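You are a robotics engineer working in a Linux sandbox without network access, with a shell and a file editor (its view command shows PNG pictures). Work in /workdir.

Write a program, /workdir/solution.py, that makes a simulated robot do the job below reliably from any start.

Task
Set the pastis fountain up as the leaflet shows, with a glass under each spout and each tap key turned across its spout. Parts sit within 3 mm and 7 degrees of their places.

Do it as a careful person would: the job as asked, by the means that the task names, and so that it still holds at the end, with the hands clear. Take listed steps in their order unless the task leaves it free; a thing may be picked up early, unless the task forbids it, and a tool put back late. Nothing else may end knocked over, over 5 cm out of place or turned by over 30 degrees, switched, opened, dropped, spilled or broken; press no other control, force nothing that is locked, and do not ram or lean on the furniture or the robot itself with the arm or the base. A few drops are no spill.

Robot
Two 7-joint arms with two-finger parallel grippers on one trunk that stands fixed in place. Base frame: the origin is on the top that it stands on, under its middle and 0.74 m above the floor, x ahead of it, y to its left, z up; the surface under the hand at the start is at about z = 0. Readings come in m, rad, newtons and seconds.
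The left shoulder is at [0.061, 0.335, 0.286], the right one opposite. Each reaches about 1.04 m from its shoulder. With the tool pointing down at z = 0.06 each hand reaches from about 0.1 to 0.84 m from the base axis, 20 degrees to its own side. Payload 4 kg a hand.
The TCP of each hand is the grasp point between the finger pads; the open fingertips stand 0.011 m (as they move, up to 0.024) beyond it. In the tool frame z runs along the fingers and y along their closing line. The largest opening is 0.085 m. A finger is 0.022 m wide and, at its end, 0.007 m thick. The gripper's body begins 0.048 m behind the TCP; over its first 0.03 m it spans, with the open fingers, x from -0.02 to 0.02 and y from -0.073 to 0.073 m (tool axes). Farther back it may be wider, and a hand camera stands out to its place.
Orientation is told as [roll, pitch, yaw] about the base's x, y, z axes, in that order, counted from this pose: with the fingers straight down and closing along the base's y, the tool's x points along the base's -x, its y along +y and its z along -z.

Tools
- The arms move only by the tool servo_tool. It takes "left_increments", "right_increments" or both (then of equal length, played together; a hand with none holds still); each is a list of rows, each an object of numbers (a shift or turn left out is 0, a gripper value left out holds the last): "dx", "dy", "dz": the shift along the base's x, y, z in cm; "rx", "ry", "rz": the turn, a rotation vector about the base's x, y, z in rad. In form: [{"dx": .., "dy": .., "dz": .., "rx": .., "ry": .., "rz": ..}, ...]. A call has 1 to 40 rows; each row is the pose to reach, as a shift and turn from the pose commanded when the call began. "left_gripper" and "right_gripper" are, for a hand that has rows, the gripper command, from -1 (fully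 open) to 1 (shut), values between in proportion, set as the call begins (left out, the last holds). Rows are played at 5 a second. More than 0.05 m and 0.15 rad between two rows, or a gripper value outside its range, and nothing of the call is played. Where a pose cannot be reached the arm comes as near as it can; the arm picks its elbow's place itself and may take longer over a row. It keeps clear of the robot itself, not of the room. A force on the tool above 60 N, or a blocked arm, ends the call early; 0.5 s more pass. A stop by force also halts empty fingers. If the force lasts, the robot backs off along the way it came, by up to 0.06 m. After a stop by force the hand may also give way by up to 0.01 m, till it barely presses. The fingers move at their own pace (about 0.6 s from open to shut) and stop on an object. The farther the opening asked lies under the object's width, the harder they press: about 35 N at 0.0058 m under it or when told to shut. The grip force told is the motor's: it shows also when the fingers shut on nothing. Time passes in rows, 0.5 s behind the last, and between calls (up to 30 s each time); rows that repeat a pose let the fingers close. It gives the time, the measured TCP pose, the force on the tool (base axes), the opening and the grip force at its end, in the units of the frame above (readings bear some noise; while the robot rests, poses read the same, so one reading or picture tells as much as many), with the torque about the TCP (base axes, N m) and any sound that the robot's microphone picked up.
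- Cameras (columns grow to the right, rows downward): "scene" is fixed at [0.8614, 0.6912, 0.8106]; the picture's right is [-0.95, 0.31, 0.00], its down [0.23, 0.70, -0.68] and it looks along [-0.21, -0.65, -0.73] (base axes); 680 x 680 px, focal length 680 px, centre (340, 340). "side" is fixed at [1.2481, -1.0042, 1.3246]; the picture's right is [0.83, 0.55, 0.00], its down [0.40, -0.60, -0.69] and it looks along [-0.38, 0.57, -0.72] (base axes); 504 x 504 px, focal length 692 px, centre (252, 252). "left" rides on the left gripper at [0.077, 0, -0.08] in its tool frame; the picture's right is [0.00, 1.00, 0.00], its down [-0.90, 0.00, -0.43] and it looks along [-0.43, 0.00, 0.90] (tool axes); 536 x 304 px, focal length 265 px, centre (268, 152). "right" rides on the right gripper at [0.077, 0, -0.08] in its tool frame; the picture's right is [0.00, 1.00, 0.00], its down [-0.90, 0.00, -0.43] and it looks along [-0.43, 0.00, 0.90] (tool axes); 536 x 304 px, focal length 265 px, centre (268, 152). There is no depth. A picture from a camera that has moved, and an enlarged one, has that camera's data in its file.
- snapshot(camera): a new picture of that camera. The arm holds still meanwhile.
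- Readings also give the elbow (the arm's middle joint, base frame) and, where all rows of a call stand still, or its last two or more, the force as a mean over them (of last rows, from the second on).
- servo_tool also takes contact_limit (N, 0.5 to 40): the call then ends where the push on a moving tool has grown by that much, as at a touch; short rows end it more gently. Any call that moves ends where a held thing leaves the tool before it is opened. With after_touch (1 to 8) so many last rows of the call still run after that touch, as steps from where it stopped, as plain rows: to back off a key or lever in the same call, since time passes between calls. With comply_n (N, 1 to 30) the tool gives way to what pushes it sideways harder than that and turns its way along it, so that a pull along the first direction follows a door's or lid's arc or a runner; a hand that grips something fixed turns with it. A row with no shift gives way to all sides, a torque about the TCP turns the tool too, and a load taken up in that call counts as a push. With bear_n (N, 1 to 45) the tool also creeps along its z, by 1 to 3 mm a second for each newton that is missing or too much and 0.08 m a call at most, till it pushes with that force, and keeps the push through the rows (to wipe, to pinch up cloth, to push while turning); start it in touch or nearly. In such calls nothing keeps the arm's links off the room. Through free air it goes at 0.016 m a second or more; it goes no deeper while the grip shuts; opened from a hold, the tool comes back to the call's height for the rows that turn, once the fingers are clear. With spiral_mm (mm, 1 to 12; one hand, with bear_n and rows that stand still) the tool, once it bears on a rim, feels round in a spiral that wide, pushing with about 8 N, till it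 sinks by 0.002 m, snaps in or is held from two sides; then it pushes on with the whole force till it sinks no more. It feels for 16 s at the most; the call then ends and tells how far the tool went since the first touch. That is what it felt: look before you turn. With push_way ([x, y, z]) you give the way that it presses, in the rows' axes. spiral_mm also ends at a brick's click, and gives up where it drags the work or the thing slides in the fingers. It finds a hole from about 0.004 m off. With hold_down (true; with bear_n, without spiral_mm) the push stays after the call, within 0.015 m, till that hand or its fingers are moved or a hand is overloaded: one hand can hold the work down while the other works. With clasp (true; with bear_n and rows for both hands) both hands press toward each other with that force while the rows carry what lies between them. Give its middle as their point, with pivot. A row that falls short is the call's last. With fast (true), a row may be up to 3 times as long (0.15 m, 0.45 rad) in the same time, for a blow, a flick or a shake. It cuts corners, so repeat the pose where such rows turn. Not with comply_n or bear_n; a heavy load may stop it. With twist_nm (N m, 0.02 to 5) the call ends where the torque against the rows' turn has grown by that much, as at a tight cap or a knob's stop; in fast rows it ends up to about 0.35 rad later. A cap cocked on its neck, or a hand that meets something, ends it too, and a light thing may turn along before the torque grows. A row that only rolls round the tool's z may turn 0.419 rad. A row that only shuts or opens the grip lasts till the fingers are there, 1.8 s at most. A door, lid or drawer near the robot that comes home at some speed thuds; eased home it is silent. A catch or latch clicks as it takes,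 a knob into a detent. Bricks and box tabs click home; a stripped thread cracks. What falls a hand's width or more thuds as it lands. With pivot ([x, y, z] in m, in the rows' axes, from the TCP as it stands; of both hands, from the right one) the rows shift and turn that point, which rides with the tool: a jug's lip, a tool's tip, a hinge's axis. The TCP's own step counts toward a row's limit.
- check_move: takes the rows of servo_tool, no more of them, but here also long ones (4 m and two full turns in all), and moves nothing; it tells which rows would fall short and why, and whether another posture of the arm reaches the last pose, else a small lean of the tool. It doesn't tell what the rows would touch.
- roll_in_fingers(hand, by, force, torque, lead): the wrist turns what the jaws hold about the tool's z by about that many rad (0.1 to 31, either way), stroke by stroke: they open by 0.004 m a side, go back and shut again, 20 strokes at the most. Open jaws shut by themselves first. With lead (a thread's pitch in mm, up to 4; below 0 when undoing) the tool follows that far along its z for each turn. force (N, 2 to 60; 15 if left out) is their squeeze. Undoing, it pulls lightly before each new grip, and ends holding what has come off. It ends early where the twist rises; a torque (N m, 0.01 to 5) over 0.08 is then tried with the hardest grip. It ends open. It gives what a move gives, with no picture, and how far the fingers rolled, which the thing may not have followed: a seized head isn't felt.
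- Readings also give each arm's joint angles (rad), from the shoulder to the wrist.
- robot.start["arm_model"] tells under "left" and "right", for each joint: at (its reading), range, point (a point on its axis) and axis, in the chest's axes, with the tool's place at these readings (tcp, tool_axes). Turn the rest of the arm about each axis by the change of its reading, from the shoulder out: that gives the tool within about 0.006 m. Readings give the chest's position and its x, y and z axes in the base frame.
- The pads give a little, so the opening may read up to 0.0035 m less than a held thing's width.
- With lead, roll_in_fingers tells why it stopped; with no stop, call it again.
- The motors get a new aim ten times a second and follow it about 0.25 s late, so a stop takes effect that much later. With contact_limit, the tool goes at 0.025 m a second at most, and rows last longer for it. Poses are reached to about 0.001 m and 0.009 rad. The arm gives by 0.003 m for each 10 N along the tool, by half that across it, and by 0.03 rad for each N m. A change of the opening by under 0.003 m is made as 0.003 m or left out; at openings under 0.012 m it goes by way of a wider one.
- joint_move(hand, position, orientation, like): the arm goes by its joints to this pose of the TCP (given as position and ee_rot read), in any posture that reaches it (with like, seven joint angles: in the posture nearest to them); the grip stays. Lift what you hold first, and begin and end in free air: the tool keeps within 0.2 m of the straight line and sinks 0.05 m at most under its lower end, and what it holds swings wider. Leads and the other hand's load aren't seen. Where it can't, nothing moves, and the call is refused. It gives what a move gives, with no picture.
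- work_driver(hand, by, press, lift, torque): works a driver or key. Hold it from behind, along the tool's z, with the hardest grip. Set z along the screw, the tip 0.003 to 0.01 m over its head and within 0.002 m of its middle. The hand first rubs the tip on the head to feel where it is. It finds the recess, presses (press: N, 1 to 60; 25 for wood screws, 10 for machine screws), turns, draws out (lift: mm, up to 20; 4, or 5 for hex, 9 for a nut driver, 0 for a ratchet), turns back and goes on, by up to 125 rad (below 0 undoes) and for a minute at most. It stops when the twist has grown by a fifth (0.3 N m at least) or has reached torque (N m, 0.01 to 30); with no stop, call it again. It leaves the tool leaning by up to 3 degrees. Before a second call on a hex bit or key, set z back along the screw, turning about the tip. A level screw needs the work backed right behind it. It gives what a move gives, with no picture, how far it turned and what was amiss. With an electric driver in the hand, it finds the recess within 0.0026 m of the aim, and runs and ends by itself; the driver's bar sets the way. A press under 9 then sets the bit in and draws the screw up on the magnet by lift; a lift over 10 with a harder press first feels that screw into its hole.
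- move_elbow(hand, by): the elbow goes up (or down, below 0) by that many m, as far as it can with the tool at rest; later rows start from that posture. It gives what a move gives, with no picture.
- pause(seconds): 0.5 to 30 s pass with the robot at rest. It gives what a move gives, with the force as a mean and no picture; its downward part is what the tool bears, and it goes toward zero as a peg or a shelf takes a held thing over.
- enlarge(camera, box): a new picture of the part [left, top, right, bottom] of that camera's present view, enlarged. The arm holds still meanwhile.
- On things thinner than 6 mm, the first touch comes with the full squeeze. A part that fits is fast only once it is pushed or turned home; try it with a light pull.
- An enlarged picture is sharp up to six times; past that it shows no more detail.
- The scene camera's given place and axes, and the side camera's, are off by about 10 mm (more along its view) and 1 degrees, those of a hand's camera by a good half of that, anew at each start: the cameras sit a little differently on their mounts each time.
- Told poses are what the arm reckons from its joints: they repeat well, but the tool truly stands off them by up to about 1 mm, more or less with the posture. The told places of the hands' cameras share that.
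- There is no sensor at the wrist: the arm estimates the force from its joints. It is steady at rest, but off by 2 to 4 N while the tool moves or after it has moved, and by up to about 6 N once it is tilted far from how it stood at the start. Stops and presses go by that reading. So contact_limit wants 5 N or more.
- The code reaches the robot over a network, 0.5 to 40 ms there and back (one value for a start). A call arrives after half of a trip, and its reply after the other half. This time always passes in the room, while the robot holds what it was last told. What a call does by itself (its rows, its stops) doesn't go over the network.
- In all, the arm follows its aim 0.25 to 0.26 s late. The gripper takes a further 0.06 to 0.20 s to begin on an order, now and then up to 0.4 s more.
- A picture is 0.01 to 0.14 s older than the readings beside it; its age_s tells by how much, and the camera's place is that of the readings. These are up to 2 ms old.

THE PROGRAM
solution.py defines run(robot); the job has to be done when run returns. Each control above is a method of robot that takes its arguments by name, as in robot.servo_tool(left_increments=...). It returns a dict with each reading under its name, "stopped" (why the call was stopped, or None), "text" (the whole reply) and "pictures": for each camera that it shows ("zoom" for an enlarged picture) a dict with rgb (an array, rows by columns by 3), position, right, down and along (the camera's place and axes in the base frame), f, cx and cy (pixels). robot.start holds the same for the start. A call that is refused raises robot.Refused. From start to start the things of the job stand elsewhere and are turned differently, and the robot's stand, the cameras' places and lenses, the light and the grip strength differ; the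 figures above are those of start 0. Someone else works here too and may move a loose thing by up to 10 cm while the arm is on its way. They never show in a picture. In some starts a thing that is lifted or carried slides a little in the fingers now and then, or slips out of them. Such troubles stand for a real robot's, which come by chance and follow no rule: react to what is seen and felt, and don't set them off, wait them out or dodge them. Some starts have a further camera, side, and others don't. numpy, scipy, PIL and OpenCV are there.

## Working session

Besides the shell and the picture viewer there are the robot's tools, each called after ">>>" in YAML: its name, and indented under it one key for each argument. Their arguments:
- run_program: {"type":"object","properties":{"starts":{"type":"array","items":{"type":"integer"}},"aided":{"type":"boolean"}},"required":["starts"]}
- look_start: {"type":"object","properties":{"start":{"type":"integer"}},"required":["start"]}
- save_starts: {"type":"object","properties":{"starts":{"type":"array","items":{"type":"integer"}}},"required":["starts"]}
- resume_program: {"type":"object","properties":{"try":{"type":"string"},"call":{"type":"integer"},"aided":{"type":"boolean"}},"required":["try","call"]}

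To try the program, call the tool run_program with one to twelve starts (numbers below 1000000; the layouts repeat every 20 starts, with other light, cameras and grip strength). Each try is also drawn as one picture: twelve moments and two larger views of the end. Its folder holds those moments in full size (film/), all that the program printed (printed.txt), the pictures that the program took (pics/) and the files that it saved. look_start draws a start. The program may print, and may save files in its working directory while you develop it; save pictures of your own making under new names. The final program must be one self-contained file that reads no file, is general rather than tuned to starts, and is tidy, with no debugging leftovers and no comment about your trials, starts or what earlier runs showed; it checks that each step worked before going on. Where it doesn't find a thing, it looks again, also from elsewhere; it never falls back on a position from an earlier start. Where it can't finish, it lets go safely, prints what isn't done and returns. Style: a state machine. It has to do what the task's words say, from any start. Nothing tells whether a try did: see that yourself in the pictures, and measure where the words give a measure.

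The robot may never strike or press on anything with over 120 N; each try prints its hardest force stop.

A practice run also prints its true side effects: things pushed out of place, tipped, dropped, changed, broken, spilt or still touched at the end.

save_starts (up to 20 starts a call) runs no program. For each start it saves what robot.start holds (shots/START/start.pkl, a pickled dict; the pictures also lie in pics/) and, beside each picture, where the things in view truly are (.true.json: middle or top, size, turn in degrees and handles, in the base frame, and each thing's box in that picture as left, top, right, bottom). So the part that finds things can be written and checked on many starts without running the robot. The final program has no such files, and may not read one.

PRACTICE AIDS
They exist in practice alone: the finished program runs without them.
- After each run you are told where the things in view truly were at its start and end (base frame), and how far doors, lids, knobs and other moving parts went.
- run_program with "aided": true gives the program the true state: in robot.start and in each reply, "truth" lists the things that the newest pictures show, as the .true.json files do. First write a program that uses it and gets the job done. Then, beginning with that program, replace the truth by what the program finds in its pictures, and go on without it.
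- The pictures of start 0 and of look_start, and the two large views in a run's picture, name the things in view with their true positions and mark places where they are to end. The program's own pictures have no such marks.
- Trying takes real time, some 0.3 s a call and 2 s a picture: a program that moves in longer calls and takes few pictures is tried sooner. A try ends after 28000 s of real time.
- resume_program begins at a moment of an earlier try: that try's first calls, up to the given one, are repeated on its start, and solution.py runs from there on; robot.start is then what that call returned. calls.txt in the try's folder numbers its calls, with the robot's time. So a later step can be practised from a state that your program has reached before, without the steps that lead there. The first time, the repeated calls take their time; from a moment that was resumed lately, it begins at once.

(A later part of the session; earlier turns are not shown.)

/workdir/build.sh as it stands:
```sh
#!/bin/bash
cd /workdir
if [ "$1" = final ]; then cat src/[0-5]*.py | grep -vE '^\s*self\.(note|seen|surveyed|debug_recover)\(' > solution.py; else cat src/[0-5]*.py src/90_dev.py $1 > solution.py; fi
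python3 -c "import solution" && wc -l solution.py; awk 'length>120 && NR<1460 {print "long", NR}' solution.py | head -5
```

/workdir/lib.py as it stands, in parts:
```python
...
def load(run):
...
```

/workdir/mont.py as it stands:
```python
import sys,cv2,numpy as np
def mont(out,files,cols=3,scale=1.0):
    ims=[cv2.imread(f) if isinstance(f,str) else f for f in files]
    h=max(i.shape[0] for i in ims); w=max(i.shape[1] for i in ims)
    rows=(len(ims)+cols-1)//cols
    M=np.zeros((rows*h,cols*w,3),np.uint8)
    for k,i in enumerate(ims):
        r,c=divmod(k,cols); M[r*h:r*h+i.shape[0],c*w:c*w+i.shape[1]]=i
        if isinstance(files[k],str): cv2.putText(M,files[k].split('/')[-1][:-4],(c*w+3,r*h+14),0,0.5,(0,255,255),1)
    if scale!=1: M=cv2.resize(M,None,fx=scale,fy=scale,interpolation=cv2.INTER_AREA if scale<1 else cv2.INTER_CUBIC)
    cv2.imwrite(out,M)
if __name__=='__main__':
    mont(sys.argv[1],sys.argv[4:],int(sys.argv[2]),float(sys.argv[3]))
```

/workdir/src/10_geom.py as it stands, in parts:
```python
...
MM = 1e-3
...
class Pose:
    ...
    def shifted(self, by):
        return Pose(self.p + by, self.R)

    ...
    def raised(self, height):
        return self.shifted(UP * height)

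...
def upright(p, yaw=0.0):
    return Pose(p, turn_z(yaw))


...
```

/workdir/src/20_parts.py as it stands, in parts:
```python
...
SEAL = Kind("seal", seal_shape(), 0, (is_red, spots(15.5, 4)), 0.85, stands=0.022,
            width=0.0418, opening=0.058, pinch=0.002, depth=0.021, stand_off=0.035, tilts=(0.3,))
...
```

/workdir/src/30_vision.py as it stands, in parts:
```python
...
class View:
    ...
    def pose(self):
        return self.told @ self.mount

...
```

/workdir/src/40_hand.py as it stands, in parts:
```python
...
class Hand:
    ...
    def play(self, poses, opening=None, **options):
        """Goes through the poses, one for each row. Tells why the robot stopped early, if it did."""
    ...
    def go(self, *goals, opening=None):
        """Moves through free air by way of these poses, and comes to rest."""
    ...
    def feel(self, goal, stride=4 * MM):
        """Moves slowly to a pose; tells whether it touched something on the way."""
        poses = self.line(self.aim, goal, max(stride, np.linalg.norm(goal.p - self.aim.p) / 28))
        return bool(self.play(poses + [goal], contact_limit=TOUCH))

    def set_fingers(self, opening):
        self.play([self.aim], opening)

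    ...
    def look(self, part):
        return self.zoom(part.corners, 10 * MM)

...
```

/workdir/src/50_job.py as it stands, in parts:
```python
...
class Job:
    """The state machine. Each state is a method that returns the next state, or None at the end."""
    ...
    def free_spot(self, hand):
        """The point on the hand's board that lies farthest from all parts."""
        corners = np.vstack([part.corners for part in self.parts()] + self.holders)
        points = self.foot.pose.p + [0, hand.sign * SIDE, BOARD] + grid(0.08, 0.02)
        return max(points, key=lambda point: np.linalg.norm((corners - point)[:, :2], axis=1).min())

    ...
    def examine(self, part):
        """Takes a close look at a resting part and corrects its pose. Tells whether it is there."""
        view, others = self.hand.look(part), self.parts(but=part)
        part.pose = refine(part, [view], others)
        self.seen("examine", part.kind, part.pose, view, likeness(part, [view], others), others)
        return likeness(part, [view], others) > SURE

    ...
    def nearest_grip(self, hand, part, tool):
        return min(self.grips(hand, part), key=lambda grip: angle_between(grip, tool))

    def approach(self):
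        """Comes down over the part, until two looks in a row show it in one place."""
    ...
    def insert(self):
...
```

```bash
cd /workdir && cat src/30_vision.py; cat src/91_drop.py; cat fin.py nt.sh lib.py ed.py
```

```text
# ---------------------------------------------------------------- seeing

class View:
    """A picture, the place of its camera, and the pixels that the hand's own load and fingers cover."""

    def __init__(self, picture, mount=None):
        axes = np.c_[picture["right"], picture["down"], picture["along"]]
        self.told = Pose(picture["position"], Rotation.from_matrix(axes).as_matrix())
        self.mount = mount or Pose()
        self.focal, self.centre = picture["f"], np.array([picture["cx"], picture["cy"]])
        self.image = cv2.GaussianBlur(picture["rgb"].astype(np.float32), (0, 0), 0.6)
        self.free = np.zeros(self.image.shape[:2], np.uint8)
        self.free[3:-3, 3:-3] = 1
        self.grains = {}

    @property
    def pose(self):
        return self.told @ self.mount

    def project(self, points):
        q = self.pose.local(points)
        return self.centre + self.focal * q[..., :2] / np.maximum(q[..., 2:], 0.005)

    def scale(self, point):
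        """Pixels for each m, at that point."""
        return self.focal / max(self.pose.local(point)[2], 0.02)

    def covered(self, outlines, margin=0.5 * MM):
        """The same view, less the pixels behind each of these sets of points."""
        view = copy.copy(self)
        view.free = self.free.copy()
        for points in outlines:
            hull = cv2.convexHull(np.round(self.project(points)).astype(np.int32))
            cv2.fillConvexPoly(view.free, hull, 0)
            cv2.polylines(view.free, [hull], True, 0, max(3, round(2 * margin * self.scale(points.mean(0)))))
        return view

    def cells(self, pixels):
        rows, cols = self.free.shape
        return np.clip(pixels[..., 1], 0, rows - 1).astype(int), np.clip(pixels[..., 0], 0, cols - 1).astype(int)

    def shows(self, points):
        return self.free[self.cells(self.project(points))] > 0

    def normals(self, points, tangents):
        along = unit(self.project(points + tangents * 1e-4) - self.project(points))
        return np.c_[-along[:, 1], along[:, 0]]

    def edges_of(self, shape, pose, others=()):
        """The edge points of a shape that should show in this view, and their normals in the picture."""
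        eye = self.pose.p
        points, tangents = shape.seen_from(pose.local(eye))
        points, tangents = pose.apply(points), tangents @ pose.R.T
        keep = self.shows(points)
        for other in others:
            keep[keep] = ~other.kind.shape.hides(other.pose.local(points[keep]), other.pose.local(eye))
        return points[keep], self.normals(points[keep], tangents[keep])

    def grain(self, blur):
        """For each pixel a complex number: its angle is twice that of the edge there, its size (0 to 1)
        tells how plain that edge is."""
        blur = round(float(np.clip(blur, 0.7, 6.0)), 1)
        if blur not in self.grains:
            gx, gy = (cv2.Sobel(self.image, cv2.CV_32F, dx, 1 - dx, scale=1 / 8) for dx in (1, 0))
            xx, yy, xy = (cv2.GaussianBlur(g.sum(-1), (0, 0), blur) for g in (gx * gx, gy * gy, gx * gy))
            self.grains[blur] = (xx - yy + 2j * xy) / (xx + yy + 3 * np.percentile(xx + yy, 30) + 4)
        return self.grains[blur]

    def edge_offsets(self, points, normals, window):
        """How many pixels along its normal the picture's edge lies from each point, and a weight for each."""
        steps = np.arange(-window - 1.5, window + 1.51, 0.5)
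        sideways = np.array([-1.5, 0, 1.5])[:, None] * (normals[:, None, None, ::-1] * [1, -1])
        probes = self.project(points)[:, None, None] + steps[:, None, None] * normals[:, None, None] + sideways
        probes = (probes - 0.5).astype(np.float32).reshape(len(points), -1, 2)
        strips = cv2.remap(self.image, probes, None, cv2.INTER_LINEAR, borderMode=cv2.BORDER_REPLICATE)
        strips = strips.reshape(len(points), len(steps), 3, 3).mean(2)
        slope = np.linalg.norm(strips[:, 2:] - strips[:, :-2], axis=-1)
        before, here, after, steps = slope[:, :-2], slope[:, 1:-1], slope[:, 2:], steps[2:-2]
        merit = here * ((here >= before) & (here > after)) * np.exp(-0.5 * (steps / (0.6 * window)) ** 2)
        best = np.arange(len(points)), merit.argmax(1)
        a, b, c = before[best], here[best], after[best]
        offsets = steps[best[1]] + 0.25 * (a - c) / np.minimum(a - 2 * b + c, -1e-6)
        return np.where(merit[best] > 2, offsets, 0), np.where(merit[best] > 2, b / (b + 12), 0)


def scan(shape, pose, shifts, views, blur, others=(), samples=160, least=0.75):
    """For each shift of the pose: how well (-1 to 1) the shape's edges run along edges in the views.
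    It counts against a pose if less than the least share of its edges shows."""
    total, count = np.zeros(len(shifts)), np.zeros(len(shifts))
    for view in views:
        eye = view.pose.p
        points, tangents = shape.seen_from(pose.local(eye), samples)
        points, tangents = pose.apply(points), tangents @ pose.R.T
        open_to_view = np.ones(len(points), bool)
        for other in others:
            open_to_view &= ~other.kind.shape.hides(other.pose.local(points), other.pose.local(eye))
        across = np.conj(view.normals(points, tangents) @ [1, 1j]) ** 2
        cells = view.cells(view.project(points + shifts[:, None]))
        seen = view.free[cells] * open_to_view
        grain = view.grain(blur * view.scale(pose.apply(shape.middle)))
        total += ((grain[cells] * across).real * seen).mean(1)
        count += seen.mean(1)
    return total / np.maximum(count, least * len(views))


def agreement(shape, pose, views, others=(), least=0.75):
    return scan(shape, pose, np.zeros((1, 3)), views, 0.0, others, 800, least)[0]


def sweep(shape, poses, shifts, views, blur, others=(), least=0.75):
    """Of these poses, each with each of the shifts, the one that agrees best with the views."""
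    scores = np.array([scan(shape, pose, shifts, views, blur, others, 400, least) for pose in poses])
    which, shift = np.unravel_index(scores.argmax(), scores.shape)
    return poses[which].shifted(shifts[shift])


def fit(shape, pose, views, slack, reach=3 * MM, others=(), axes=np.eye(3)):
    """The pose that lays the shape's edges on those of the views, which are sought within a reach.
    slack is the likely error of the given pose: three shifts along the axes and three turns about them."""
    prior, frame = pose, np.kron(np.eye(2), axes)
    stiffness = frame @ np.diag(np.asarray(slack, float) ** -2) @ frame.T
    for window in reach * np.array([1, 0.7, 0.4, 0.25, 0.15]):
        rows, gaps, weights, widths = [], [], [], []
        for view in views:
            points, normals = view.edges_of(shape, pose, others)
            if len(points):
                pixels = max(2.0, window * view.scale(pose.apply(shape.middle)))
                offsets, strengths = view.edge_offsets(points, normals, pixels)
                q = view.pose.local(points)
                push = view.focal / q[:, 2:] * np.c_[normals, -(normals * q[:, :2]).sum(1) / q[:, 2]] @ view.pose.R.T
                rows.append(np.c_[push, np.cross(points - pose.p, push)])
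                gaps.append(offsets)
                weights.append(strengths)
                widths.append(np.full(len(points), pixels / 4))
        if not rows:
            break
        rows, gaps, weights, widths = (np.concatenate(column) for column in (rows, gaps, weights, widths))
        drift = np.r_[pose.p - prior.p, turn_between(prior.R, pose.R)]
        step = np.zeros(6)
        for _ in range(10):
            trust = 0.2 * weights / (1 + ((rows @ step - gaps) / widths) ** 2)
            step = np.linalg.solve(rows.T @ (trust[:, None] * rows) + stiffness,
                                   rows.T @ (trust * gaps) - stiffness @ drift)
        pose = Pose(pose.p + step[:3], turn(step[3:]) @ pose.R)
    return pose


def solve_mount(views, poses):
    """The mount that makes the poses of the foot in these views one upright pose on the table;
    that pose; and how far the worst view is still off it."""
    seen = [view.pose.inverse() @ pose for view, pose in zip(views, poses)]

    def unpack(x):
        return Pose(x[:3], turn(x[3:6])), upright([x[6], x[7], TABLE], x[8])

    def misfit(x):
        mount, foot = unpack(x)
        errors = [x[:3] / (6 * MM), x[3:6] / 0.012]
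        for view, relative in zip(views, seen):
            pose = view.told @ mount @ relative
            errors += [(pose.p - foot.p) / (0.4 * MM), turn_between(foot.R, pose.R) / 0.002]
        return np.concatenate(errors)

    first = np.r_[np.zeros(6), poses[0].p[:2], poses[0].yaw]
    mount, foot = unpack(least_squares(misfit, first, x_scale=MM, loss="soft_l1", f_scale=2).x)
    return mount, foot, max(apart(view.told @ mount @ relative, foot) for view, relative in zip(views, seen))


def grid(half, step):
    line = np.arange(-half + step / 2, half, step)
    return np.array([(x, y, 0) for x in line for y in line])


def standing(shift, yaw=0.2, height=0.1 * MM):
    """The slack of a part that stands upright."""
    return np.array([shift, shift, height, 1e-4, 1e-4, yaw])


def has_colour(part, views):
    """Whether the part has its colour in most of the views that show it."""
    if not part.kind.colour:
        return True
    test, points = part.kind.colour[0], part.pose.apply(part.kind.colour[1])
    votes = [test(*np.median(view.image[view.cells(view.project(points[shown]))], axis=0))
             for view in views for shown in [view.shows(points)] if shown.any()]
    return 2 * sum(votes) >= len(votes)


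def likeness(part, views, others=(), least=0.75):
    """How well the views agree with a part: about 1 where it is, and under a half where it is not."""
    return agreement(part.kind.shape, part.pose, views, others, least) / part.kind.plain


def refine(part, views, others=(), least=0.75):
    """The exact pose of a part that rests on something, from a pose that is some mm off."""
    kind, shape = part.kind, part.kind.shape
    turns = kind.period or part.lies
    yaws = np.arange(-3, 4) * 1.5 * MM / shape.radius if turns else [0.0]
    poses = [part.pose.turned(UP * yaw, part.middle) for yaw in yaws]
    pose = sweep(shape, poses, grid(8 * MM, 0.5 * MM), views, 0.4 * MM, others, least)
    if kind is STEM:
        poses = [pose.turned(pose.R[:, 2] * yaw, pose.p) for yaw in np.arange(0, QUARTER, 0.05)]
        pose = sweep(Shape(shape.bodies[1]), poses, np.zeros((1, 3)), views, 0.0)
    return fit(shape, pose, views, standing(2 * MM, 0.05 if turns else 1e-4), 1.5 * MM, others)


def held_key_poses(pose, view, tool, lifted):
    """The poses that agree with the near end of a held key's wing, where brass gives way to black.
    Little else of the key shows. Once lifted, it may have slid down the pads and pitched."""
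    wing = (pose.apply(KEY.shape.bodies[1].corners) - view.pose.p) @ tool.R
    x, _, z = wing[np.argmax(wing[:, 0] / wing[:, 2])]
    gaps, found = np.arange(12, -16, -0.08) * MM, []
    for aside in wing[:, 1].mean() + np.linspace(-1.5, 1.5, 7) * MM:
        line = view.pose.p + (np.outer(gaps, [1, 0, 0]) + [x, aside, z]) @ tool.R.T
        colours = ndimage.gaussian_filter1d(view.image[view.cells(view.project(line))], 2, axis=0)
        change = np.linalg.norm(np.gradient(np.sqrt(colours), axis=0), axis=1)
        brass = np.flatnonzero(0.8 * colours[:, 0] - colours[:, 2] > 18).max(initial=0)
        found.append(gaps[np.argmax(change * (np.abs(gaps - gaps[brass]) < 0.5 * MM))])
    gap = np.median(found)
    if not lifted or gap < 0:
        return [pose.shifted(tool.R[:, 0] * gap)]
    down = -gap * z / (x + gap)
    slid, pitches = pose.shifted(tool.R[:, 2] * down), np.linspace(-1, 1, 11) * min(0.07, 0.02 * down / MM)
    return [slid.turned(tool.R[:, 1] * pitch, slid.apply(UP * 30 * MM)) for pitch in pitches]


def refine_held(part, view, tool, lifted):
    """The likeness and the pose of a part that may have slid and turned between the fingers of a tool."""
    kind = part.kind

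    def best_of(poses, shifts, blur, slack):
        pose = sweep(kind.shape, poses, np.array(shifts) * MM @ tool.R.T, [view], blur, (), 0.3)
        slack = [*np.multiply(slack, MM), 0.02, 0.02, 0.02 if kind.period else 1e-4]
        pose = fit(kind.shape, pose, [view], slack, 2 * MM, (), tool.R)
        return likeness(Part(kind, pose), [view], (), 0.3), pose

    if kind is KEY:
        shifts = box([0], np.arange(-1.5, 1.6, 0.25), [0])
        return best_of(held_key_poses(part.pose, view, tool, lifted), shifts, 0.3 * MM, (0.2, 1, 0.1))
    slides = box(np.arange(-10, 10, 0.7), (-1, 0, 1), np.arange(-5, 9, 0.7) if lifted else [0])
    score, pose = best_of([part.pose], slides, 0.5 * MM, (2, 1, 2 if lifted else 0.3))
    if lifted and score < 1:
        angles = np.linspace(-0.09, 0.09, 7)
        turns = box([0], angles, angles) if kind is CROWN else box(angles, angles, [0])
        poses = [part.pose.turned(tool.R @ vector, part.pose.apply(UP * kind.pinch)) for vector in turns]
        score, pose = max((score, pose), best_of(poses, slides[::2], 0.7 * MM, (2, 1, 2)), key=lambda find: find[0])
    return score, pose


def refine_fallen(part, views, others):
    """The pose of a part that may lean or lie on anything, from views of two sides."""
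    shape, steps = part.kind.shape, np.arange(-7, 8) * MM
    pose = sweep(shape, [part.pose], np.array(box(steps, steps, steps)), views, 0.8 * MM, others)
    for reach in (4 * MM, 2 * MM):
        pose = fit(shape, pose, views, [4 * MM] * 3 + [0.1] * 3, reach, others)
    surface = min((TABLE, BOARD, MARBLE, part.kind.stands), key=lambda height: abs(height - pose.p[2]))
    if pose.tilt < 0.05 and abs(pose.p[2] - surface) < 2 * MM:
        pose = upright([*pose.apply(shape.middle)[:2], surface], pose.yaw)
    return refine(Part(part.kind, pose), views, others)


def resting_poses(kind, fallen, step):
    """The poses in which a part may be found, with its middle over the origin."""
    shape, poses = kind.shape, []
    for tilt in (0.0, *kind.tilts) if fallen else (0.0,):
        pose = Pose(R=turn([tilt, 0, 0]))
        pose.p -= [*pose.apply(shape.middle)[:2], pose.apply(shape.corners)[:, 2].min()]
        lever = max(shape.radius if kind.period else 0, np.sin(tilt) * shape.height / 2, MM)
        yaws = np.arange(0, 2 * np.pi if tilt else kind.period or 0.1, np.clip(2.5 * step / lever, 0.1, 0.4))
        heights = {TABLE, BOARD, MARBLE, BOARD if tilt else kind.stands} if fallen else {kind.stands}
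        poses += [upright(UP * height, yaw) @ pose for height in heights for yaw in yaws]
    return poses


def search(kind, views, centre, half, others=(), most=6, least=0.75, fallen=False):
    """The likeliest parts of a kind in a square about a point, as (likeness, part), the best first."""
    tile = min(half, 0.04)
    step = min(max(2.5 * MM, kind.shape.radius / 25), tile / 4)
    poses, shifts, peaks = resting_poses(kind, fallen, step), grid(tile, step), []
    side = round(np.sqrt(len(shifts)))
    for middle in grid(tile * np.ceil(half / tile), 2 * tile) + [*centre[:2], 0]:
        near = [view for view in views if view.shows(middle + grid(1.5 * tile, tile)).any()]
        if near:
            scores = np.array([scan(kind.shape, pose.shifted(middle), shifts, near, 0.6 * step, least=least)
                               for pose in poses])
            best = scores.max(0)
            for i in np.flatnonzero(best == ndimage.maximum_filter(best.reshape(side, side), 7).ravel()):
                peaks.append((best[i], Part(kind, poses[scores[:, i].argmax()].shifted(middle + shifts[i]))))
    parts = []
    for _, part in sorted(peaks, key=lambda peak: -peak[0])[:40 * most]:
        if (len(parts) < most and all(np.linalg.norm(part.middle - other.middle) > 6 * MM for other in parts)
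                and has_colour(part, views) and not any(part.overlaps(other) for other in others)):
            parts.append(part)
    slack = [5 * MM] * 3 + [0.1, 0.1, 0.2] if fallen else standing(0.01, 0.3 if kind.period else 1e-4)
    for part in parts:
        part.pose = fit(kind.shape, part.pose, views, slack, others=others)
    return sorted(((likeness(part, views, others, least), part) for part in parts), key=lambda find: -find[0])

# dev: lets chosen parts fall, as slips do, to practise the recovery
BUDGET = 1500; MOST_SETBACKS = 40
_carry = Job.carry
DROPS = {STEM: 1, GLASS: 2, CROWN: 1, KEY: 5, SEAL: 1, GLOBE: 1, STRAINER: 1, LID: 1}
def carry(s):
    hand, kind = s.hand, s.hand.load.kind
    rng = np.random.default_rng(int(abs(s.foot.pose.p[0]) * 1e6) + s.robot.n)
    if DROPS.get(kind) and not getattr(s.part, 'fell', 0) and s.part.tries == 0 and s.setbacks_at_grasp == s.setbacks and getattr(s, 'fresh', {}).get(s.part):
        DROPS[kind] -= 1
        seat = s.seat(s.place); length = rng.uniform(0.0, 0.07 if kind in (GLASS, GLOBE) else 0.12)
        rise = min(length, s.clear_height(hand, hand.aim.p, seat.p) - hand.aim.p[2])
        goal = hand.aim.raised(rise); goal2 = goal.shifted(unit((seat.p - goal.p) * [1, 1, 0]) * (length - rise))
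        hand.go(goal, goal2)
        print('DROP', kind.name, s.robot.n, round(rise, 3), round(length - rise, 3))
        hand.set_fingers(kind.opening)
        raise SystemError('still held')
    return _carry(s)
carry.__name__ = 'carry'
Job.carry = carry
_survey = Job.survey
def survey(s):
    state = _survey(s); s.fresh = {p: True for p in s.loose}; return state
survey.__name__ = 'survey'
Job.survey = survey
import sys
from lib import *
for d in sorted(sum((glob.glob('runs/'+a) for a in sys.argv[1:]),[])):
    if not os.path.exists(d+'/trace.pkl'): continue
    T=pickle.load(open(d+'/trace.pkl','rb')); tr=[r['truth'] for _,_,r in T if r.get('truth')]
    if not tr: continue
    last={}
    for t in tr[-14:]:
        for o in t:
            if o['name'] in NAMES:
                last[(o['name'],) if NAMES[o['name']] not in (GLASS,KEY) else (o['name'],)+tuple(np.sign(np.array(o['centre'][:2])-F['centre'][:2])) if 'F' in globals() else None]=o
                if o['name']=='fountain foot': F=o
    last.pop(None,None)
    f=last.get(('fountain foot',)); s=d[5:]
    if not f: continue
    for n in ('fountain stem','tap crown','red seal','glass globe','ice strainer','fountain lid'):
        o=last.get((n,))
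        if o: s+=f" {n.split()[-1][:3]} {np.round((np.array(o['centre'][:2])-f['centre'][:2])*1000).astype(int)} t{o.get('tilt',0)}".replace('[ ','[').replace('  ',' ')
    c=last.get(('tap crown',))
    if c: s+=f" | cy {wrap(c['yaw']-f['yaw'],90):.0f} keys "+str([int(wrap(o['yaw']-c['yaw']-45,90)) for k,o in last.items() if k[0]=='tap key'])
    print(s)
#!/bin/bash
# nt.sh RUN FROM TO : compact notes
awk -v a=$2 -v b=$3 '{n=substr($1,2)+0; if(n>=a&&n<=b) print}' /workdir/runs/$1/notes.txt | sed -E 's/ t[0-9.]+\]/]/; s/ +/ /g; s/\[ /[/g; s/ \]/]/g; s/truth (\[[^]]*\]) \[[^]]*\]/T\1/'
import glob,pickle,time
for _f in sorted(glob.glob('/workdir/src/[1-5]*.py')): exec(compile(open(_f).read(),_f,'exec'))
from mont import mont
np.set_printoptions(precision=4,suppress=True,linewidth=200)
NAMES={'fountain foot':FOOT,'fountain stem':STEM,'pastis glass':GLASS,'tap crown':CROWN,'tap key':KEY,'red seal':SEAL,'glass globe':GLOBE,'ice strainer':STRAINER,'fountain lid':LID}
def tpose(t): return upright([*t['centre'][:2],t['foot_top_z'][0]],np.radians(t['yaw']))
def draw(v,sh,ps,scale=2,im=None,col=(0,255,0),others=()):
    if im is None:
        im=np.clip(v.image[...,::-1],0,255); im=(im*(0.6+0.4*v.free[...,None])).astype(np.uint8)
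        im=cv2.resize(im,None,fx=scale,fy=scale,interpolation=cv2.INTER_CUBIC)
    X,_=v.edges_of(sh,ps,others)
    for u in v.project(X)*scale-0.5:
        if np.abs(u).max()<1e4: cv2.circle(im,tuple(np.round(u*16).astype(int)),12,col,-1,cv2.LINE_AA,4)
    return im
import json,os
KINDS={k.name:k for k in NAMES.values()}
def unpack(d):
    p=dict(d['picture']); p['rgb']=cv2.imdecode(p['rgb'],1); v=View(p,Pose(*d['mount'])); v.free=cv2.imdecode(d['free'],0); v.picture=p; return v
def load(run):
    d=glob.glob(f'/workdir/runs/{run.rstrip("/")}')[0]; L=pickle.load(open(d+'/log.pkl','rb'))
    for l in L:
        l['views']=[unpack(v) for v in l['views']]
        for k in ('pose','before','foot'):
            if l.get(k): l[k]=Pose(*l[k])
        if 'kind' in l: l['kind']=KINDS[l['kind']]
        l['others']=[Part(KINDS[n],Pose(p,R)) for n,p,R in l.get('others',[])]
    return L
def pics(run):
    out=[]
    for f in sorted(glob.glob(f'/workdir/runs/{run}*/pics/*_zoom.png')):
        j=json.load(open(f[:-3]+'json')); j['rgb']=cv2.imread(f)[...,::-1].copy(); out.append(j)
    return out
def edit(p, *pairs):
    s=open(p).read()
    for a,b in pairs:
        assert s.count(a)==1,(p,a,s.count(a)); s=s.replace(a,b)
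    open(p,'w').write(s)
def between(p,a,b,new):
    s=open(p).read(); i=s.index(a); j=s.index(b,i) if b else len(s); open(p,'w').write(s[:i]+new+s[j:])
```

```bash
cd /workdir && cat > tmp/sealw.py <<'E'
import sys
sys.path.insert(0,'/workdir')
from lib import *
for d in sorted(glob.glob('runs/01[3-8]_*')):
    if not os.path.exists(d+'/trace.pkl'): continue
    T=pickle.load(open(d+'/trace.pkl','rb'))
    out=[]
    for n,name,r in T:
        for s in ('left','right'):
            w=r.get(s+'_width'); 
            if name=='servo_tool' and w and 0.036<w<0.0445 and 0.02<r[s+'_position'][2]<0.3:
                out.append((n,round(w*1000,1),round(r[s+'_grasp_force']),round(r[s+'_position'][2]*1000,1)))
    # the last stretch is the seal's
    st=[]
    for o in out:
        if st and o[0]-st[-1][-1][0]<6: st[-1].append(o)
        else: st.append([o])
    if st: print(d[5:], ' '.join(f'{o[1]}/{o[2]}' for o in st[-1][:10]), 'z',st[-1][0][3])
E
python3 tmp/sealw.py; cat runs/017_start43/printed.txt | head -30; grep -n "" runs/017_start43/calls.txt | sed -n '1,3p'; wc -l runs/017_start43/calls.txt
```

```text
013_start30 41.6/21 41.6/21 41.6/22 41.6/21 41.6/21 41.6/21 41.6/21 41.6/21 41.6/21 z 42.7
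013_start31 36.1/0 36.1/0 36.1/0 z 86.2
014_start32 40.1/0 40.1/0 40.1/0 z 125.8
014_start33 41.7/13 41.7/12 41.7/13 41.7/12 41.7/13 41.7/12 41.7/13 41.7/12 z 46.1
014_start34 40.1/0 42.2/0 42.8/0 42.5/0 39.4/0 42.2/0 42.5/0 42.8/0 40.1/0 42.5/0 z 130.9
016_start35 41.6/15 41.6/15 41.6/15 41.6/15 41.6/15 41.6/15 41.6/15 41.6/15 z 45.8
016_start36 41.8/20 41.8/20 41.8/19 41.8/20 41.8/20 41.8/19 41.8/20 z 42.8
018_start41 41.6/11 41.6/11 41.6/11 41.6/11 41.6/11 41.6/11 41.6/11 41.6/11 z 45.9
018_start43 40.0/0 40.0/0 40.0/0 z 39.4
grasp: the seal has left the fingers
grasp: the fingers missed the seal
grasp: the fingers missed the seal
grasp: the fingers missed the seal
grasp: the seal has left the fingers
grasp: the fingers missed the seal
grasp: the seal has left the fingers
grasp: the fingers missed the seal
grasp: the fingers missed the seal
grasp: the seal has left the fingers
grasp: the fingers missed the seal
grasp: the fingers missed the seal
grasp: the fingers missed the seal
grasp: the fingers missed the seal
grasp: the fingers missed the seal
grasp: the fingers missed the seal
Not done: seal, globe, strainer, lid
1:1 9.2 s servo_tool
2:2 10.9 s servo_tool
3:3 11.0 s enlarge
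448 runs/017_start43/calls.txt
```

```bash
cd /workdir && ls shots | head -30; python3 - <<'E'
import json,glob
f=glob.glob('/workdir/shots/3/pics/*scene*.true.json')+glob.glob('/workdir/shots/3/*scene*.true.json')
j=json.load(open(f[0]))
j=j if isinstance(j,list) else j.get('things',j)
for o in j:
    if any(k in o['name'] for k in ('seal','peg','hold','board','rack','stand','tray')): print(o)
print(sorted({o['name'] for o in j}))
E
```

```text
0
1
10
11
12
13
14
15
16
17
18
19
2
3
4
5
6
7
8
9
{'name': 'red seal', 'centre': [0.477, -0.308, 0.025], 'size': [0.042, 0.04, 0.005], 'yaw': 90.0, 'tilt': 0, 'foot_top_z': [0.022, 0.027], 'box': [325, 215, 345, 229]}
['fountain foot', 'fountain leaflet', 'fountain lid', 'fountain stem', 'glass globe', 'ice strainer', 'pastis glass', 'red seal', 'tap crown', 'tap key']
```

```bash
cd /workdir && ls runs/017_start43/pics | tail -30 | tr '\n' ' '; cat mont.py; grep -n "" runs/017_start43/calls.txt | sed -n '255,300p' | tr '\n' ';'
```

```text
428_zoom.json 428_zoom.png 431_zoom.json 431_zoom.png 433_zoom.json 433_zoom.png 435_zoom.json 435_zoom.png 437_zoom.json 437_zoom.png 444_zoom.json 444_zoom.png 446_zoom.json 446_zoom.png 453_zoom.json 453_zoom.png 455_zoom.json 455_zoom.png 462_zoom.json 462_zoom.png 465_zoom.json 465_zoom.png 472_zoom.json 472_zoom.png 474_zoom.json 474_zoom.png 481_zoom.json 481_zoom.png 483_zoom.json 483_zoom.png import sys,cv2,numpy as np
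def mont(out,files,cols=3,scale=1.0):
    ims=[cv2.imread(f) if isinstance(f,str) else f for f in files]
    h=max(i.shape[0] for i in ims); w=max(i.shape[1] for i in ims)
    rows=(len(ims)+cols-1)//cols
    M=np.zeros((rows*h,cols*w,3),np.uint8)
    for k,i in enumerate(ims):
        r,c=divmod(k,cols); M[r*h:r*h+i.shape[0],c*w:c*w+i.shape[1]]=i
        if isinstance(files[k],str): cv2.putText(M,files[k].split('/')[-1][:-4],(c*w+3,r*h+14),0,0.5,(0,255,255),1)
    if scale!=1: M=cv2.resize(M,None,fx=scale,fy=scale,interpolation=cv2.INTER_AREA if scale<1 else cv2.INTER_CUBIC)
    cv2.imwrite(out,M)
if __name__=='__main__':
    mont(sys.argv[1],sys.argv[4:],int(sys.argv[2]),float(sys.argv[3]))
255:255 402.3 s servo_tool;256:256 402.3 s enlarge;257:257 404.3 s servo_tool;258:258 404.3 s enlarge;259:259 407.9 s servo_tool;260:260 408.9 s servo_tool;261:261 410.0 s servo_tool;262:262 410.0 s enlarge;263:263 413.4 s servo_tool;264:264 415.7 s servo_tool;265:265 415.8 s enlarge;266:266 417.2 s servo_tool;267:267 417.2 s enlarge;268:268 419.0 s servo_tool;269:269 420.1 s servo_tool;270:270 421.1 s servo_tool;271:271 421.1 s enlarge;272:272 422.2 s servo_tool;273:273 423.4 s servo_tool;274:274 424.5 s servo_tool;275:275 427.0 s servo_tool;276:276 427.0 s enlarge;277:277 431.4 s servo_tool;278:278 431.4 s enlarge;279:279 455.7 s servo_tool;280:280 455.7 s enlarge;281:281 460.3 s servo_tool;282:282 460.3 s enlarge;283:283 463.1 s servo_tool;284:284 463.1 s enlarge;285:285 464.5 s servo_tool;286:286 464.5 s enlarge;287:287 466.5 s servo_tool;288:288 467.6 s servo_tool;289:289 468.6 s servo_tool;290:290 470.1 s servo_tool;291:291 471.2 s servo_tool;292:292 472.8 s servo_tool;293:293 472.8 s enlarge;294:294 474.2 s servo_tool;295:295 474.2 s enlarge;296:296 476.2 s servo_tool;297:297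 477.3 s servo_tool;298:298 478.5 s servo_tool;299:299 479.4 s servo_tool;300:300 480.5 s servo_tool;
```

```bash
cd /workdir && cat > tmp/92_seal.py <<'E'

def choose(s):
    part = next(p for p in s.loose if p.kind is SEAL); s.part = part
    s.place = next(p for p in s.places if p.kind is SEAL)
    s.approach(); hand = s.hand
    def tr():
        hand.look(part); t = [t for t in s.robot.truth if t['name'] == 'red seal'][0]
        return t['centre'], t['size'], t['tilt']
    print('seal', part.pose.p, tr())
    grip = s.nearest_grip(hand, part, hand.aim); hover = hand.aim
    for deeper in (0, 2, 4):
        for under in (4, 6, 8):
            g = grip.raised(-deeper * MM)
            touch = hand.feel(g)
            hand.set_fingers(part.width - under * MM); a = (round(hand.width / MM, 1), hand.squeeze)
            hand.play([hand.aim] * 2); b = (round(hand.width / MM, 1), hand.squeeze)
            z = (hand.pose.p - g.p) / MM
            t0 = tr()
            hand.go(hand.aim.raised(0.004)); c = (round(hand.width / MM, 1), hand.squeeze); t1 = tr()
            hand.go(hand.aim.raised(-0.004))
            hand.set_fingers(part.opening)
            print(deeper, under, touch, z.round(1), a, b, c, t0[0], t0[2], t1[0], t1[2])
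            hand.go(hover); s.examine(part); grip = s.nearest_grip(hand, part, hand.aim)
Job.choose = choose
E
./build.sh tmp/92_seal.py
```

```text
1548 solution.py
```

>>> run_program:
  starts: [43,41]
  aided: true

```text
start 43: the program ran to its end; ended at 154 s after 94 calls; force stops 0; side effects: none; picture: runs/019_start43/film.png
truly, at the start (base frame, m): fountain foot middle [0.577, 0.043, 0.021], turned 86.0 degrees; fountain stem middle [0.69, -0.145, 0.063], turned 90.0 degrees; pastis glass middle [0.444, 0.436, 0.049], turned 90.0 degrees; pastis glass middle [0.69, -0.323, 0.049], turned 90.0 degrees; pastis glass middle [0.69, -0.233, 0.049], turned 90.0 degrees; pastis glass middle [0.534, 0.436, 0.049], turned 90.0 degrees; tap crown middle [0.547, -0.183, 0.035], turned 90.0 degrees; tap key middle [0.654, 0.44, 0.033], turned 90.0 degrees; tap key middle [0.607, -0.318, 0.033], turned 90.0 degrees; tap key middle [0.547, -0.318, 0.033], turned 90.0 degrees; tap key middle [0.624, 0.381, 0.033], turned 90.0 degrees; red seal middle [0.477, -0.308, 0.025], turned 90.0 degrees; glass globe middle [0.469, 0.301, 0.067], turned 90.0 degrees; ice strainer middle [0.58, 0.266, 0.033], turned 90.0 degrees; fountain lid middle [0.659, 0.309, 0.03], turned 90.0 degrees; fountain leaflet middle [0.294, -0.144, 0.133], turned 98.0 degrees
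truly, at the end (base frame, m): fountain foot middle [0.577, 0.043, 0.021], turned 86.0 degrees; fountain stem middle [0.691, -0.144, 0.063], turned 90.0 degrees; pastis glass middle [0.444, 0.436, 0.049], turned 90.0 degrees; pastis glass middle [0.692, -0.322, 0.049], turned 90.0 degrees; pastis glass middle [0.691, -0.232, 0.049], turned 90.0 degrees; pastis glass middle [0.534, 0.436, 0.049], turned 90.0 degrees; tap crown middle [0.548, -0.183, 0.035], turned 90.0 degrees; tap key middle [0.654, 0.44, 0.033], turned 90.0 degrees; tap key middle [0.609, -0.317, 0.033], turned 90.0 degrees; tap key middle [0.549, -0.318, 0.033], turned 90.0 degrees; tap key middle [0.624, 0.381, 0.033], turned 90.0 degrees; red seal middle [0.482, -0.307, 0.026], turned 87.0 degrees; glass globe middle [0.469, 0.301, 0.067], turned 90.0 degrees; ice strainer middle [0.58, 0.266, 0.033], turned 90.0 degrees; fountain lid middle [0.659, 0.309, 0.03], turned 90.0 degrees; pale fountain parts board middle [0.588, -0.232, 0.015], turned 90.0 degrees
seal [ 0.4756 -0.3087  0.022 ] ([0.477, -0.308, 0.025], [0.042, 0.04, 0.005], 0)
0 4 False [ 0.  -0.1  1.2] (36.4, 2.8) (36.4, 2.2) (38.8, 0.0) [0.479, -0.307, 0.026] 9 [0.479, -0.307, 0.025] 0
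0 6 False [-2.3 -0.6  2.3] (34.4, 5.9) (34.4, 4.7) (36.8, 1.3) [0.479, -0.307, 0.026] 5 [0.48, -0.307, 0.026] 8
   |74| stopped in row 2 (right hand): the held thing left the tool; the commanded pose is now the measured one
choose: the right hand did not get there: stopped in row 2 (right hand): the held thing left the tool; the commanded pose is now the measured one
   at call 74
seal [ 0.4793 -0.3079  0.0221] ([0.481, -0.307, 0.025], [0.042, 0.04, 0.005], 0)
   |86| stopped in row 2 (right hand): the held thing left the tool; the commanded pose is now the measured one
choose: the right hand did not get there: stopped in row 2 (right hand): the held thing left the tool; the commanded pose is now the measured one
   at call 86
choose: the seal is not where it was
   at call 92
Traceback (most recent call last):
  File "solution.py", line 1522, in run
    try: Job(Spy(robot)).run()
         ~~~~~~~~~~~~~~~~~~~^^
  File "solution.py", line 985, in run
    state = state()
  File "solution.py", line 1527, in choose
    part = next(p for p in s.loose if p.kind is SEAL); s.part = part
StopIteration

start 41: the program ran to its end; ended at 184 s after 139 calls; force stops 0; side effects: none; picture: runs/019_start41/film.png
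truly, at the start (base frame, m): fountain foot middle [0.583, 0.038, 0.021], turned 92.0 degrees; fountain stem middle [0.697, -0.154, 0.063], turned 88.0 degrees; pastis glass middle [0.507, 0.422, 0.049], turned 84.0 degrees; pastis glass middle [0.691, -0.332, 0.049], turned 88.0 degrees; pastis glass middle [0.694, -0.242, 0.049], turned 88.0 degrees; pastis glass middle [0.597, 0.413, 0.049], turned 84.0 degrees; tap crown middle [0.553, -0.187, 0.035], turned 88.0 degrees; tap key middle [0.717, 0.405, 0.033], turned 84.0 degrees; tap key middle [0.608, -0.324, 0.033], turned 88.0 degrees; tap key middle [0.548, -0.322, 0.033], turned 88.0 degrees; tap key middle [0.681, 0.349, 0.033], turned 84.0 degrees; red seal middle [0.479, -0.31, 0.025], turned 88.0 degrees; glass globe middle [0.518, 0.285, 0.067], turned 84.0 degrees; ice strainer middle [0.626, 0.239, 0.033], turned 84.0 degrees; fountain lid middle [0.708, 0.275, 0.03], turned 84.0 degrees; pale fountain parts board middle [0.591, -0.239, 0.015], turned 88.0 degrees
truly, at the end (base frame, m): fountain foot middle [0.583, 0.038, 0.021], turned 92.0 degrees; fountain stem middle [0.697, -0.154, 0.063], turned 88.0 degrees; pastis glass middle [0.507, 0.422, 0.049], turned 84.0 degrees; pastis glass middle [0.691, -0.332, 0.049], turned 88.0 degrees; pastis glass middle [0.694, -0.242, 0.049], turned 88.0 degrees; pastis glass middle [0.597, 0.413, 0.049], turned 84.0 degrees; tap crown middle [0.553, -0.187, 0.035], turned 88.0 degrees; tap key middle [0.717, 0.405, 0.033], turned 84.0 degrees; tap key middle [0.608, -0.324, 0.033], turned 88.0 degrees; tap key middle [0.548, -0.322, 0.033], turned 88.0 degrees; tap key middle [0.681, 0.349, 0.033], turned 84.0 degrees; red seal middle [0.48, -0.31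, 0.025], turned 86.0 degrees; glass globe middle [0.518, 0.285, 0.067], turned 84.0 degrees; ice strainer middle [0.626, 0.239, 0.033], turned 84.0 degrees; fountain lid middle [0.708, 0.275, 0.03], turned 84.0 degrees; pale fountain parts board middle [0.591, -0.239, 0.015], turned 88.0 degrees
seal [ 0.4792 -0.3107  0.0219] ([0.479, -0.31, 0.025], [0.042, 0.04, 0.005], 0)
0 4 False [ 0.2  0.5 -0.3] (41.6, 10.0) (41.6, 10.3) (41.6, 10.2) [0.48, -0.31, 0.025] 1 [0.48, -0.31, 0.029] 1
0 6 False [-0.   0.1  0.3] (41.6, 16.9) (41.6, 16.4) (41.6, 17.3) [0.48, -0.31, 0.025] 0 [0.48, -0.311, 0.029] 0
0 8 False [-0.1  0.5  0.2] (41.6, 27.6) (41.6, 27.5) (41.6, 27.4) [0.479, -0.31, 0.025] 1 [0.48, -0.31, 0.029] 1
2 4 False [0.8 0.1 0.1] (41.6, 12.1) (41.6, 12.4) (41.6, 11.8) [0.48, -0.31, 0.025] 1 [0.48, -0.31, 0.028] 1
2 6 False [-0.4 -0.2 -0.1] (41.6, 17.5) (41.6, 17.0) (41.6, 17.1) [0.48, -0.31, 0.025] 1 [0.479, -0.31, 0.028] 1
2 8 False [ 0.1  0.  -0.3] (41.6, 24.4) (41.6, 24.0) (41.6, 24.0) [0.48, -0.31, 0.025] 2 [0.479, -0.31, 0.029] 2
4 4 False [-0.2 -0.2  0.5] (41.6, 11.5) (41.6, 11.4) (41.6, 11.4) [0.48, -0.31, 0.025] 0 [0.48, -0.31, 0.028] 0
4 6 False [-0.2  0.3  0.2] (41.6, 16.7) (41.6, 16.4) (41.6, 16.8) [0.48, -0.31, 0.025] 0 [0.48, -0.31, 0.029] 0
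4 8 False [-0.1 -0.5 -0.2] (41.6, 21.1) (41.6, 21.1) (41.6, 21.2) [0.48, -0.31, 0.025] 0 [0.48, -0.31, 0.029] 0
Not done: stem, glass, glass, glass, glass, crown, tap key, tap key, tap key, tap key, seal, globe, strainer, lid
```

```bash
cd /workdir && cat > tmp/92_seal.py <<'E'

def choose(s):
    part = next(p for p in s.loose if p.kind is SEAL); s.part = part
    s.place = next(p for p in s.places if p.kind is SEAL)
    s.approach(); hand = s.hand
    def tr():
        hand.look(part); t = [t for t in s.robot.truth if t['name'] == 'red seal'][0]
        return t['centre'], t['tilt']
    def trial(deeper, under, keep=False):
        hover = hand.aim; s.examine(part)
        g = s.nearest_grip(hand, part, hand.aim).raised(-deeper * MM)
        touch = hand.feel(g)
        hand.set_fingers(part.width - under * MM)
        hand.play([hand.aim] * 2); b = (round(hand.width / MM, 1), hand.squeeze)
        z = (hand.pose.p - g.p) / MM
        t0 = tr()
        hand.play([hand.aim.raised(0.004)] * 2); c = (round(hand.width / MM, 1), hand.squeeze); t1 = tr()
        print(deeper, under, touch, z.round(1), b, c, t0, t1)
        if keep: return
        hand.play([hand.aim.raised(-0.004)] * 2)
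        hand.set_fingers(part.opening)
        hand.go(hover)
    for deeper in (5, 4, 3, 2): trial(deeper, 4)
    trial(4, 4, True)
    spot = s.free_spot(hand); d = spot - part.pose.p
    down = hand.aim.shifted(d * [1, 1, 0]).raised(d[2] + 0.001)
    hand.go(hand.aim.raised(0.15), down.raised(0.15), down); hand.set_fingers(part.opening); hand.go(hand.aim.raised(0.03))
    part.pose = upright(spot); print('flat', tr())
    for deeper in (4, 3, 2, 1, 2, 3, 0): trial(deeper, 4)
Job.choose = choose
E
./build.sh tmp/92_seal.py
```

```text
1554 solution.py
```

>>> run_program:
  starts: [43]
  aided: true

```text
start 43: the program ran to its end; ended at 231 s after 169 calls; force stops 0; side effects: none; picture: runs/020_start43/film.png
truly, at the start (base frame, m): fountain foot middle [0.577, 0.043, 0.021], turned 86.0 degrees; fountain stem middle [0.69, -0.145, 0.063], turned 90.0 degrees; pastis glass middle [0.444, 0.436, 0.049], turned 90.0 degrees; pastis glass middle [0.69, -0.323, 0.049], turned 90.0 degrees; pastis glass middle [0.69, -0.233, 0.049], turned 90.0 degrees; pastis glass middle [0.534, 0.436, 0.049], turned 90.0 degrees; tap crown middle [0.547, -0.183, 0.035], turned 90.0 degrees; tap key middle [0.654, 0.44, 0.033], turned 90.0 degrees; tap key middle [0.607, -0.318, 0.033], turned 90.0 degrees; tap key middle [0.547, -0.318, 0.033], turned 90.0 degrees; tap key middle [0.624, 0.381, 0.033], turned 90.0 degrees; red seal middle [0.477, -0.308, 0.025], turned 90.0 degrees; glass globe middle [0.469, 0.301, 0.067], turned 90.0 degrees; ice strainer middle [0.58, 0.266, 0.033], turned 90.0 degrees; fountain lid middle [0.659, 0.309, 0.03], turned 90.0 degrees; fountain leaflet middle [0.294, -0.144, 0.133], turned 98.0 degrees
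truly, at the end (base frame, m): fountain foot middle [0.577, 0.043, 0.021], turned 86.0 degrees; fountain stem middle [0.695, -0.143, 0.063], turned 93.0 degrees; pastis glass middle [0.444, 0.436, 0.049], turned 90.0 degrees; pastis glass middle [0.69, -0.323, 0.049], turned 90.0 degrees; pastis glass middle [0.69, -0.233, 0.049], turned 90.0 degrees; pastis glass middle [0.534, 0.436, 0.049], turned 90.0 degrees; tap crown middle [0.547, -0.183, 0.035], turned 90.0 degrees; tap key middle [0.654, 0.44, 0.033], turned 90.0 degrees; tap key middle [0.607, -0.318, 0.033], turned 90.0 degrees; tap key middle [0.547, -0.318, 0.033], turned 90.0 degrees; tap key middle [0.624, 0.381, 0.033], turned 90.0 degrees; red seal middle [0.626, -0.179, 0.015], turned 87.0 degrees; glass globe middle [0.469, 0.301, 0.067], turned 90.0 degrees; ice strainer middle [0.58, 0.266, 0.033], turned 90.0 degrees; fountain lid middle [0.659, 0.309, 0.03], turned 90.0 degrees; pale fountain parts board middle [0.587, -0.233, 0.015], turned 90.0 degrees
5 4 False [ 0.3  0.1 -0.3] (42.0, 17.6) (42.0, 16.5) ([0.477, -0.308, 0.025], 0) ([0.477, -0.308, 0.029], 0)
4 4 False [-0.3  0.  -0.4] (42.0, 17.5) (42.0, 16.7) ([0.476, -0.308, 0.025], 3) ([0.476, -0.309, 0.029], 3)
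3 4 False [0.4 0.1 0.2] (42.0, 16.9) (42.0, 17.6) ([0.475, -0.309, 0.025], 0) ([0.475, -0.309, 0.029], 0)
2 4 False [0.5 0.3 0. ] (42.0, 16.7) (42.0, 17.0) ([0.475, -0.309, 0.025], 1) ([0.475, -0.309, 0.029], 1)
4 4 False [-0.3  0.3  0.2] (42.0, 17.0) (42.0, 17.4) ([0.475, -0.309, 0.025], 1) ([0.475, -0.31, 0.028], 1)
flat ([0.626, -0.178, 0.015], 0)
   |102| stopped in row 1 (right hand): the held thing left the tool; the commanded pose is now the measured one
4 4 False [ 0.2 -0.7  1.5] (39.6, 4.7) (39.6, 4.8) ([0.626, -0.178, 0.015], 0) ([0.626, -0.178, 0.018], 0)
   |113| stopped in row 2 (right hand): the held thing left the tool; the commanded pose is now the measured one
3 4 False [ 0.1 -0.1  0.4] (40.0, 6.4) (38.8, 6.0) ([0.625, -0.178, 0.015], 0) ([0.626, -0.178, 0.019], 0)
   |125| stopped in row 2 (right hand): the held thing left the tool; the commanded pose is now the measured one
2 4 False [0.5 0.4 3.3] (38.4, 2.7) (37.6, 0.1) ([0.627, -0.178, 0.016], 3) ([0.627, -0.178, 0.015], 0)
1 4 False [-0.3 -0.1 -0.4] (39.2, 5.7) (38.8, 5.5) ([0.627, -0.178, 0.015], 0) ([0.627, -0.178, 0.017], 0)
2 4 False [ 0.   0.  -0.1] (39.6, 4.4) (39.6, 4.2) ([0.627, -0.179, 0.015], 0) ([0.627, -0.179, 0.018], 0)
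   |152| stopped in row 1 (right hand): the held thing left the tool; the commanded pose is now the measured one
3 4 False [ 0.  -0.2  0.5] (39.6, 3.9) (39.6, 4.7) ([0.626, -0.179, 0.015], 0) ([0.627, -0.179, 0.019], 0)
0 4 False [0.6 0.  1.4] (38.4, 0.0) (38.4, 0.1) ([0.626, -0.179, 0.015], 0) ([0.626, -0.179, 0.015], 0)
Not done: stem, glass, glass, glass, glass, crown, tap key, tap key, tap key, tap key, seal, globe, strainer, lid
```

```bash
cd /workdir && cat > tmp/sq.py <<'E'
import sys
sys.path.insert(0,'/workdir')
from lib import *
import collections,re
R=collections.defaultdict(list)
for d in sorted(glob.glob('runs/00[6-9]_*')+glob.glob('runs/01[0-8]_*')):
    if not os.path.exists(d+'/trace.pkl'): continue
    T={n:r for n,name,r in pickle.load(open(d+'/trace.pkl','rb'))}
    for l in open(d+'/notes.txt'):
        m=re.match(r'\[(\d+) t[\d.]+\] load ([a-z ]+?) -?\d',l)
        if m:
            r=T[int(m[1])]; s=max(('left','right'),key=lambda s:r[s+'_grasp_force'])
            R[m[2]].append((r[s+'_width']*1000,r[s+'_grasp_force']))
for k,v in R.items():
    v=np.array(v); print(k,len(v),'width',np.percentile(v[:,0],[0,5,50,95,100]).round(1),'force',np.percentile(v[:,1],[0,5,50,95,100]).round(1))
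E
python3 tmp/sq.py
```

```text
Traceback (most recent call last):
  File "/workdir/tmp/sq.py", line 9, in <module>
    for l in open(d+'/notes.txt'):
             ~~~~^^^^^^^^^^^^^^^^
FileNotFoundError: [Errno 2] No such file or directory: 'runs/009_start10/notes.txt'
```

```bash
cd /workdir && sed -i "s#if not os.path.exists(d+'/trace.pkl'): continue#if not os.path.exists(d+'/notes.txt'): continue#" tmp/sq.py && python3 tmp/sq.py
```

```text
Traceback (most recent call last):
  File "/workdir/tmp/sq.py", line 12, in <module>
    r=T[int(m[1])]; s=max(('left','right'),key=lambda s:r[s+'_grasp_force'])
                      ~~~^^^^^^^^^^^^^^^^^^^^^^^^^^^^^^^^^^^^^^^^^^^^^^^^^^^
  File "/workdir/tmp/sq.py", line 12, in <lambda>
    r=T[int(m[1])]; s=max(('left','right'),key=lambda s:r[s+'_grasp_force'])
                                                        ~^^^^^^^^^^^^^^^^^^
KeyError: 'left_grasp_force'
```

```bash
cd /workdir && sed -i "s#r=T\[int(m\[1\])\];#r=next(T[n] for n in range(int(m[1]),0,-1) if 'left_grasp_force' in T[n]);#" tmp/sq.py && python3 tmp/sq.py
```

```text
stem 93 width [11.9 11.9 12.  12.1 12.2] force [ 5.6 16.4 19.2 25.8 26.5]
glass 353 width [49.5 49.9 51.1 51.5 51.7] force [ 4.3 16.2 18.8 20.7 21.5]
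crown 88 width [41.4 41.5 41.6 41.7 41.8] force [16.2 16.8 19.2 24.1 25. ]
tap key 371 width [5.9 5.9 6.  6.1 6.1] force [ 6.2  8.2 33.1 41.3 43.6]
seal 61 width [41.2 41.5 41.9 42.1 42.1] force [ 8.6  9.7 13.9 20.7 21.9]
globe 61 width [56.4 56.7 56.9 57.3 57.3] force [15.7 16.3 18.4 21.2 21.6]
strainer 60 width [56.7 56.7 56.9 57.3 57.3] force [15.9 16.3 18.4 21.2 21.5]
lid 59 width [15.5 15.6 15.9 16.1 16.1] force [16.5 16.9 18.8 20.7 21.1]
```

```bash
cd /workdir && cat >> tmp/sq.py <<'E'
for d in sorted(glob.glob('runs/00[6-9]_*')+glob.glob('runs/01[0-8]_*')):
    if not os.path.exists(d+'/notes.txt'): continue
    T={n:r for n,name,r in pickle.load(open(d+'/trace.pkl','rb'))}
    o=[]
    for l in open(d+'/notes.txt'):
        m=re.match(r'\[(\d+) t[\d.]+\] load ([a-z ]+?) -?\d',l)
        if m:
            r=next(T[n] for n in range(int(m[1]),0,-1) if 'left_grasp_force' in T[n]); s=max(('left','right'),key=lambda s:r[s+'_grasp_force'])
            if r[s+'_grasp_force']<14 and m[2]!='seal': o.append(f"{m[2][-3:]}{m[1]}{s[0]}:{r[s+'_grasp_force']:.0f}")
    if o: print(d[5:],*o)
E
python3 tmp/sq.py | tail -n +9
```

```text
010_start28 ass100l:5 ass104l:5 ass106l:5 ass111l:4 ass113l:5 key188l:8 key192l:8 key194l:8 key208r:7 key212r:7 key214r:7 key227r:8 key231r:7 key233r:8 key247l:8 key252l:8 key254l:8
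013_start30 ass77r:6 ass86r:6 ass88r:6 ass132l:6 ass137l:5 ass139l:4 key193l:11 key218r:8 key242r:7 key247r:8 key249r:8 key262l:6 key268l:6 key270l:6 key298l:8 key305l:8 key307l:8 key351r:10
014_start32 tem54r:8 tem77r:6 tem82r:6 tem84r:6 ass96r:5
```

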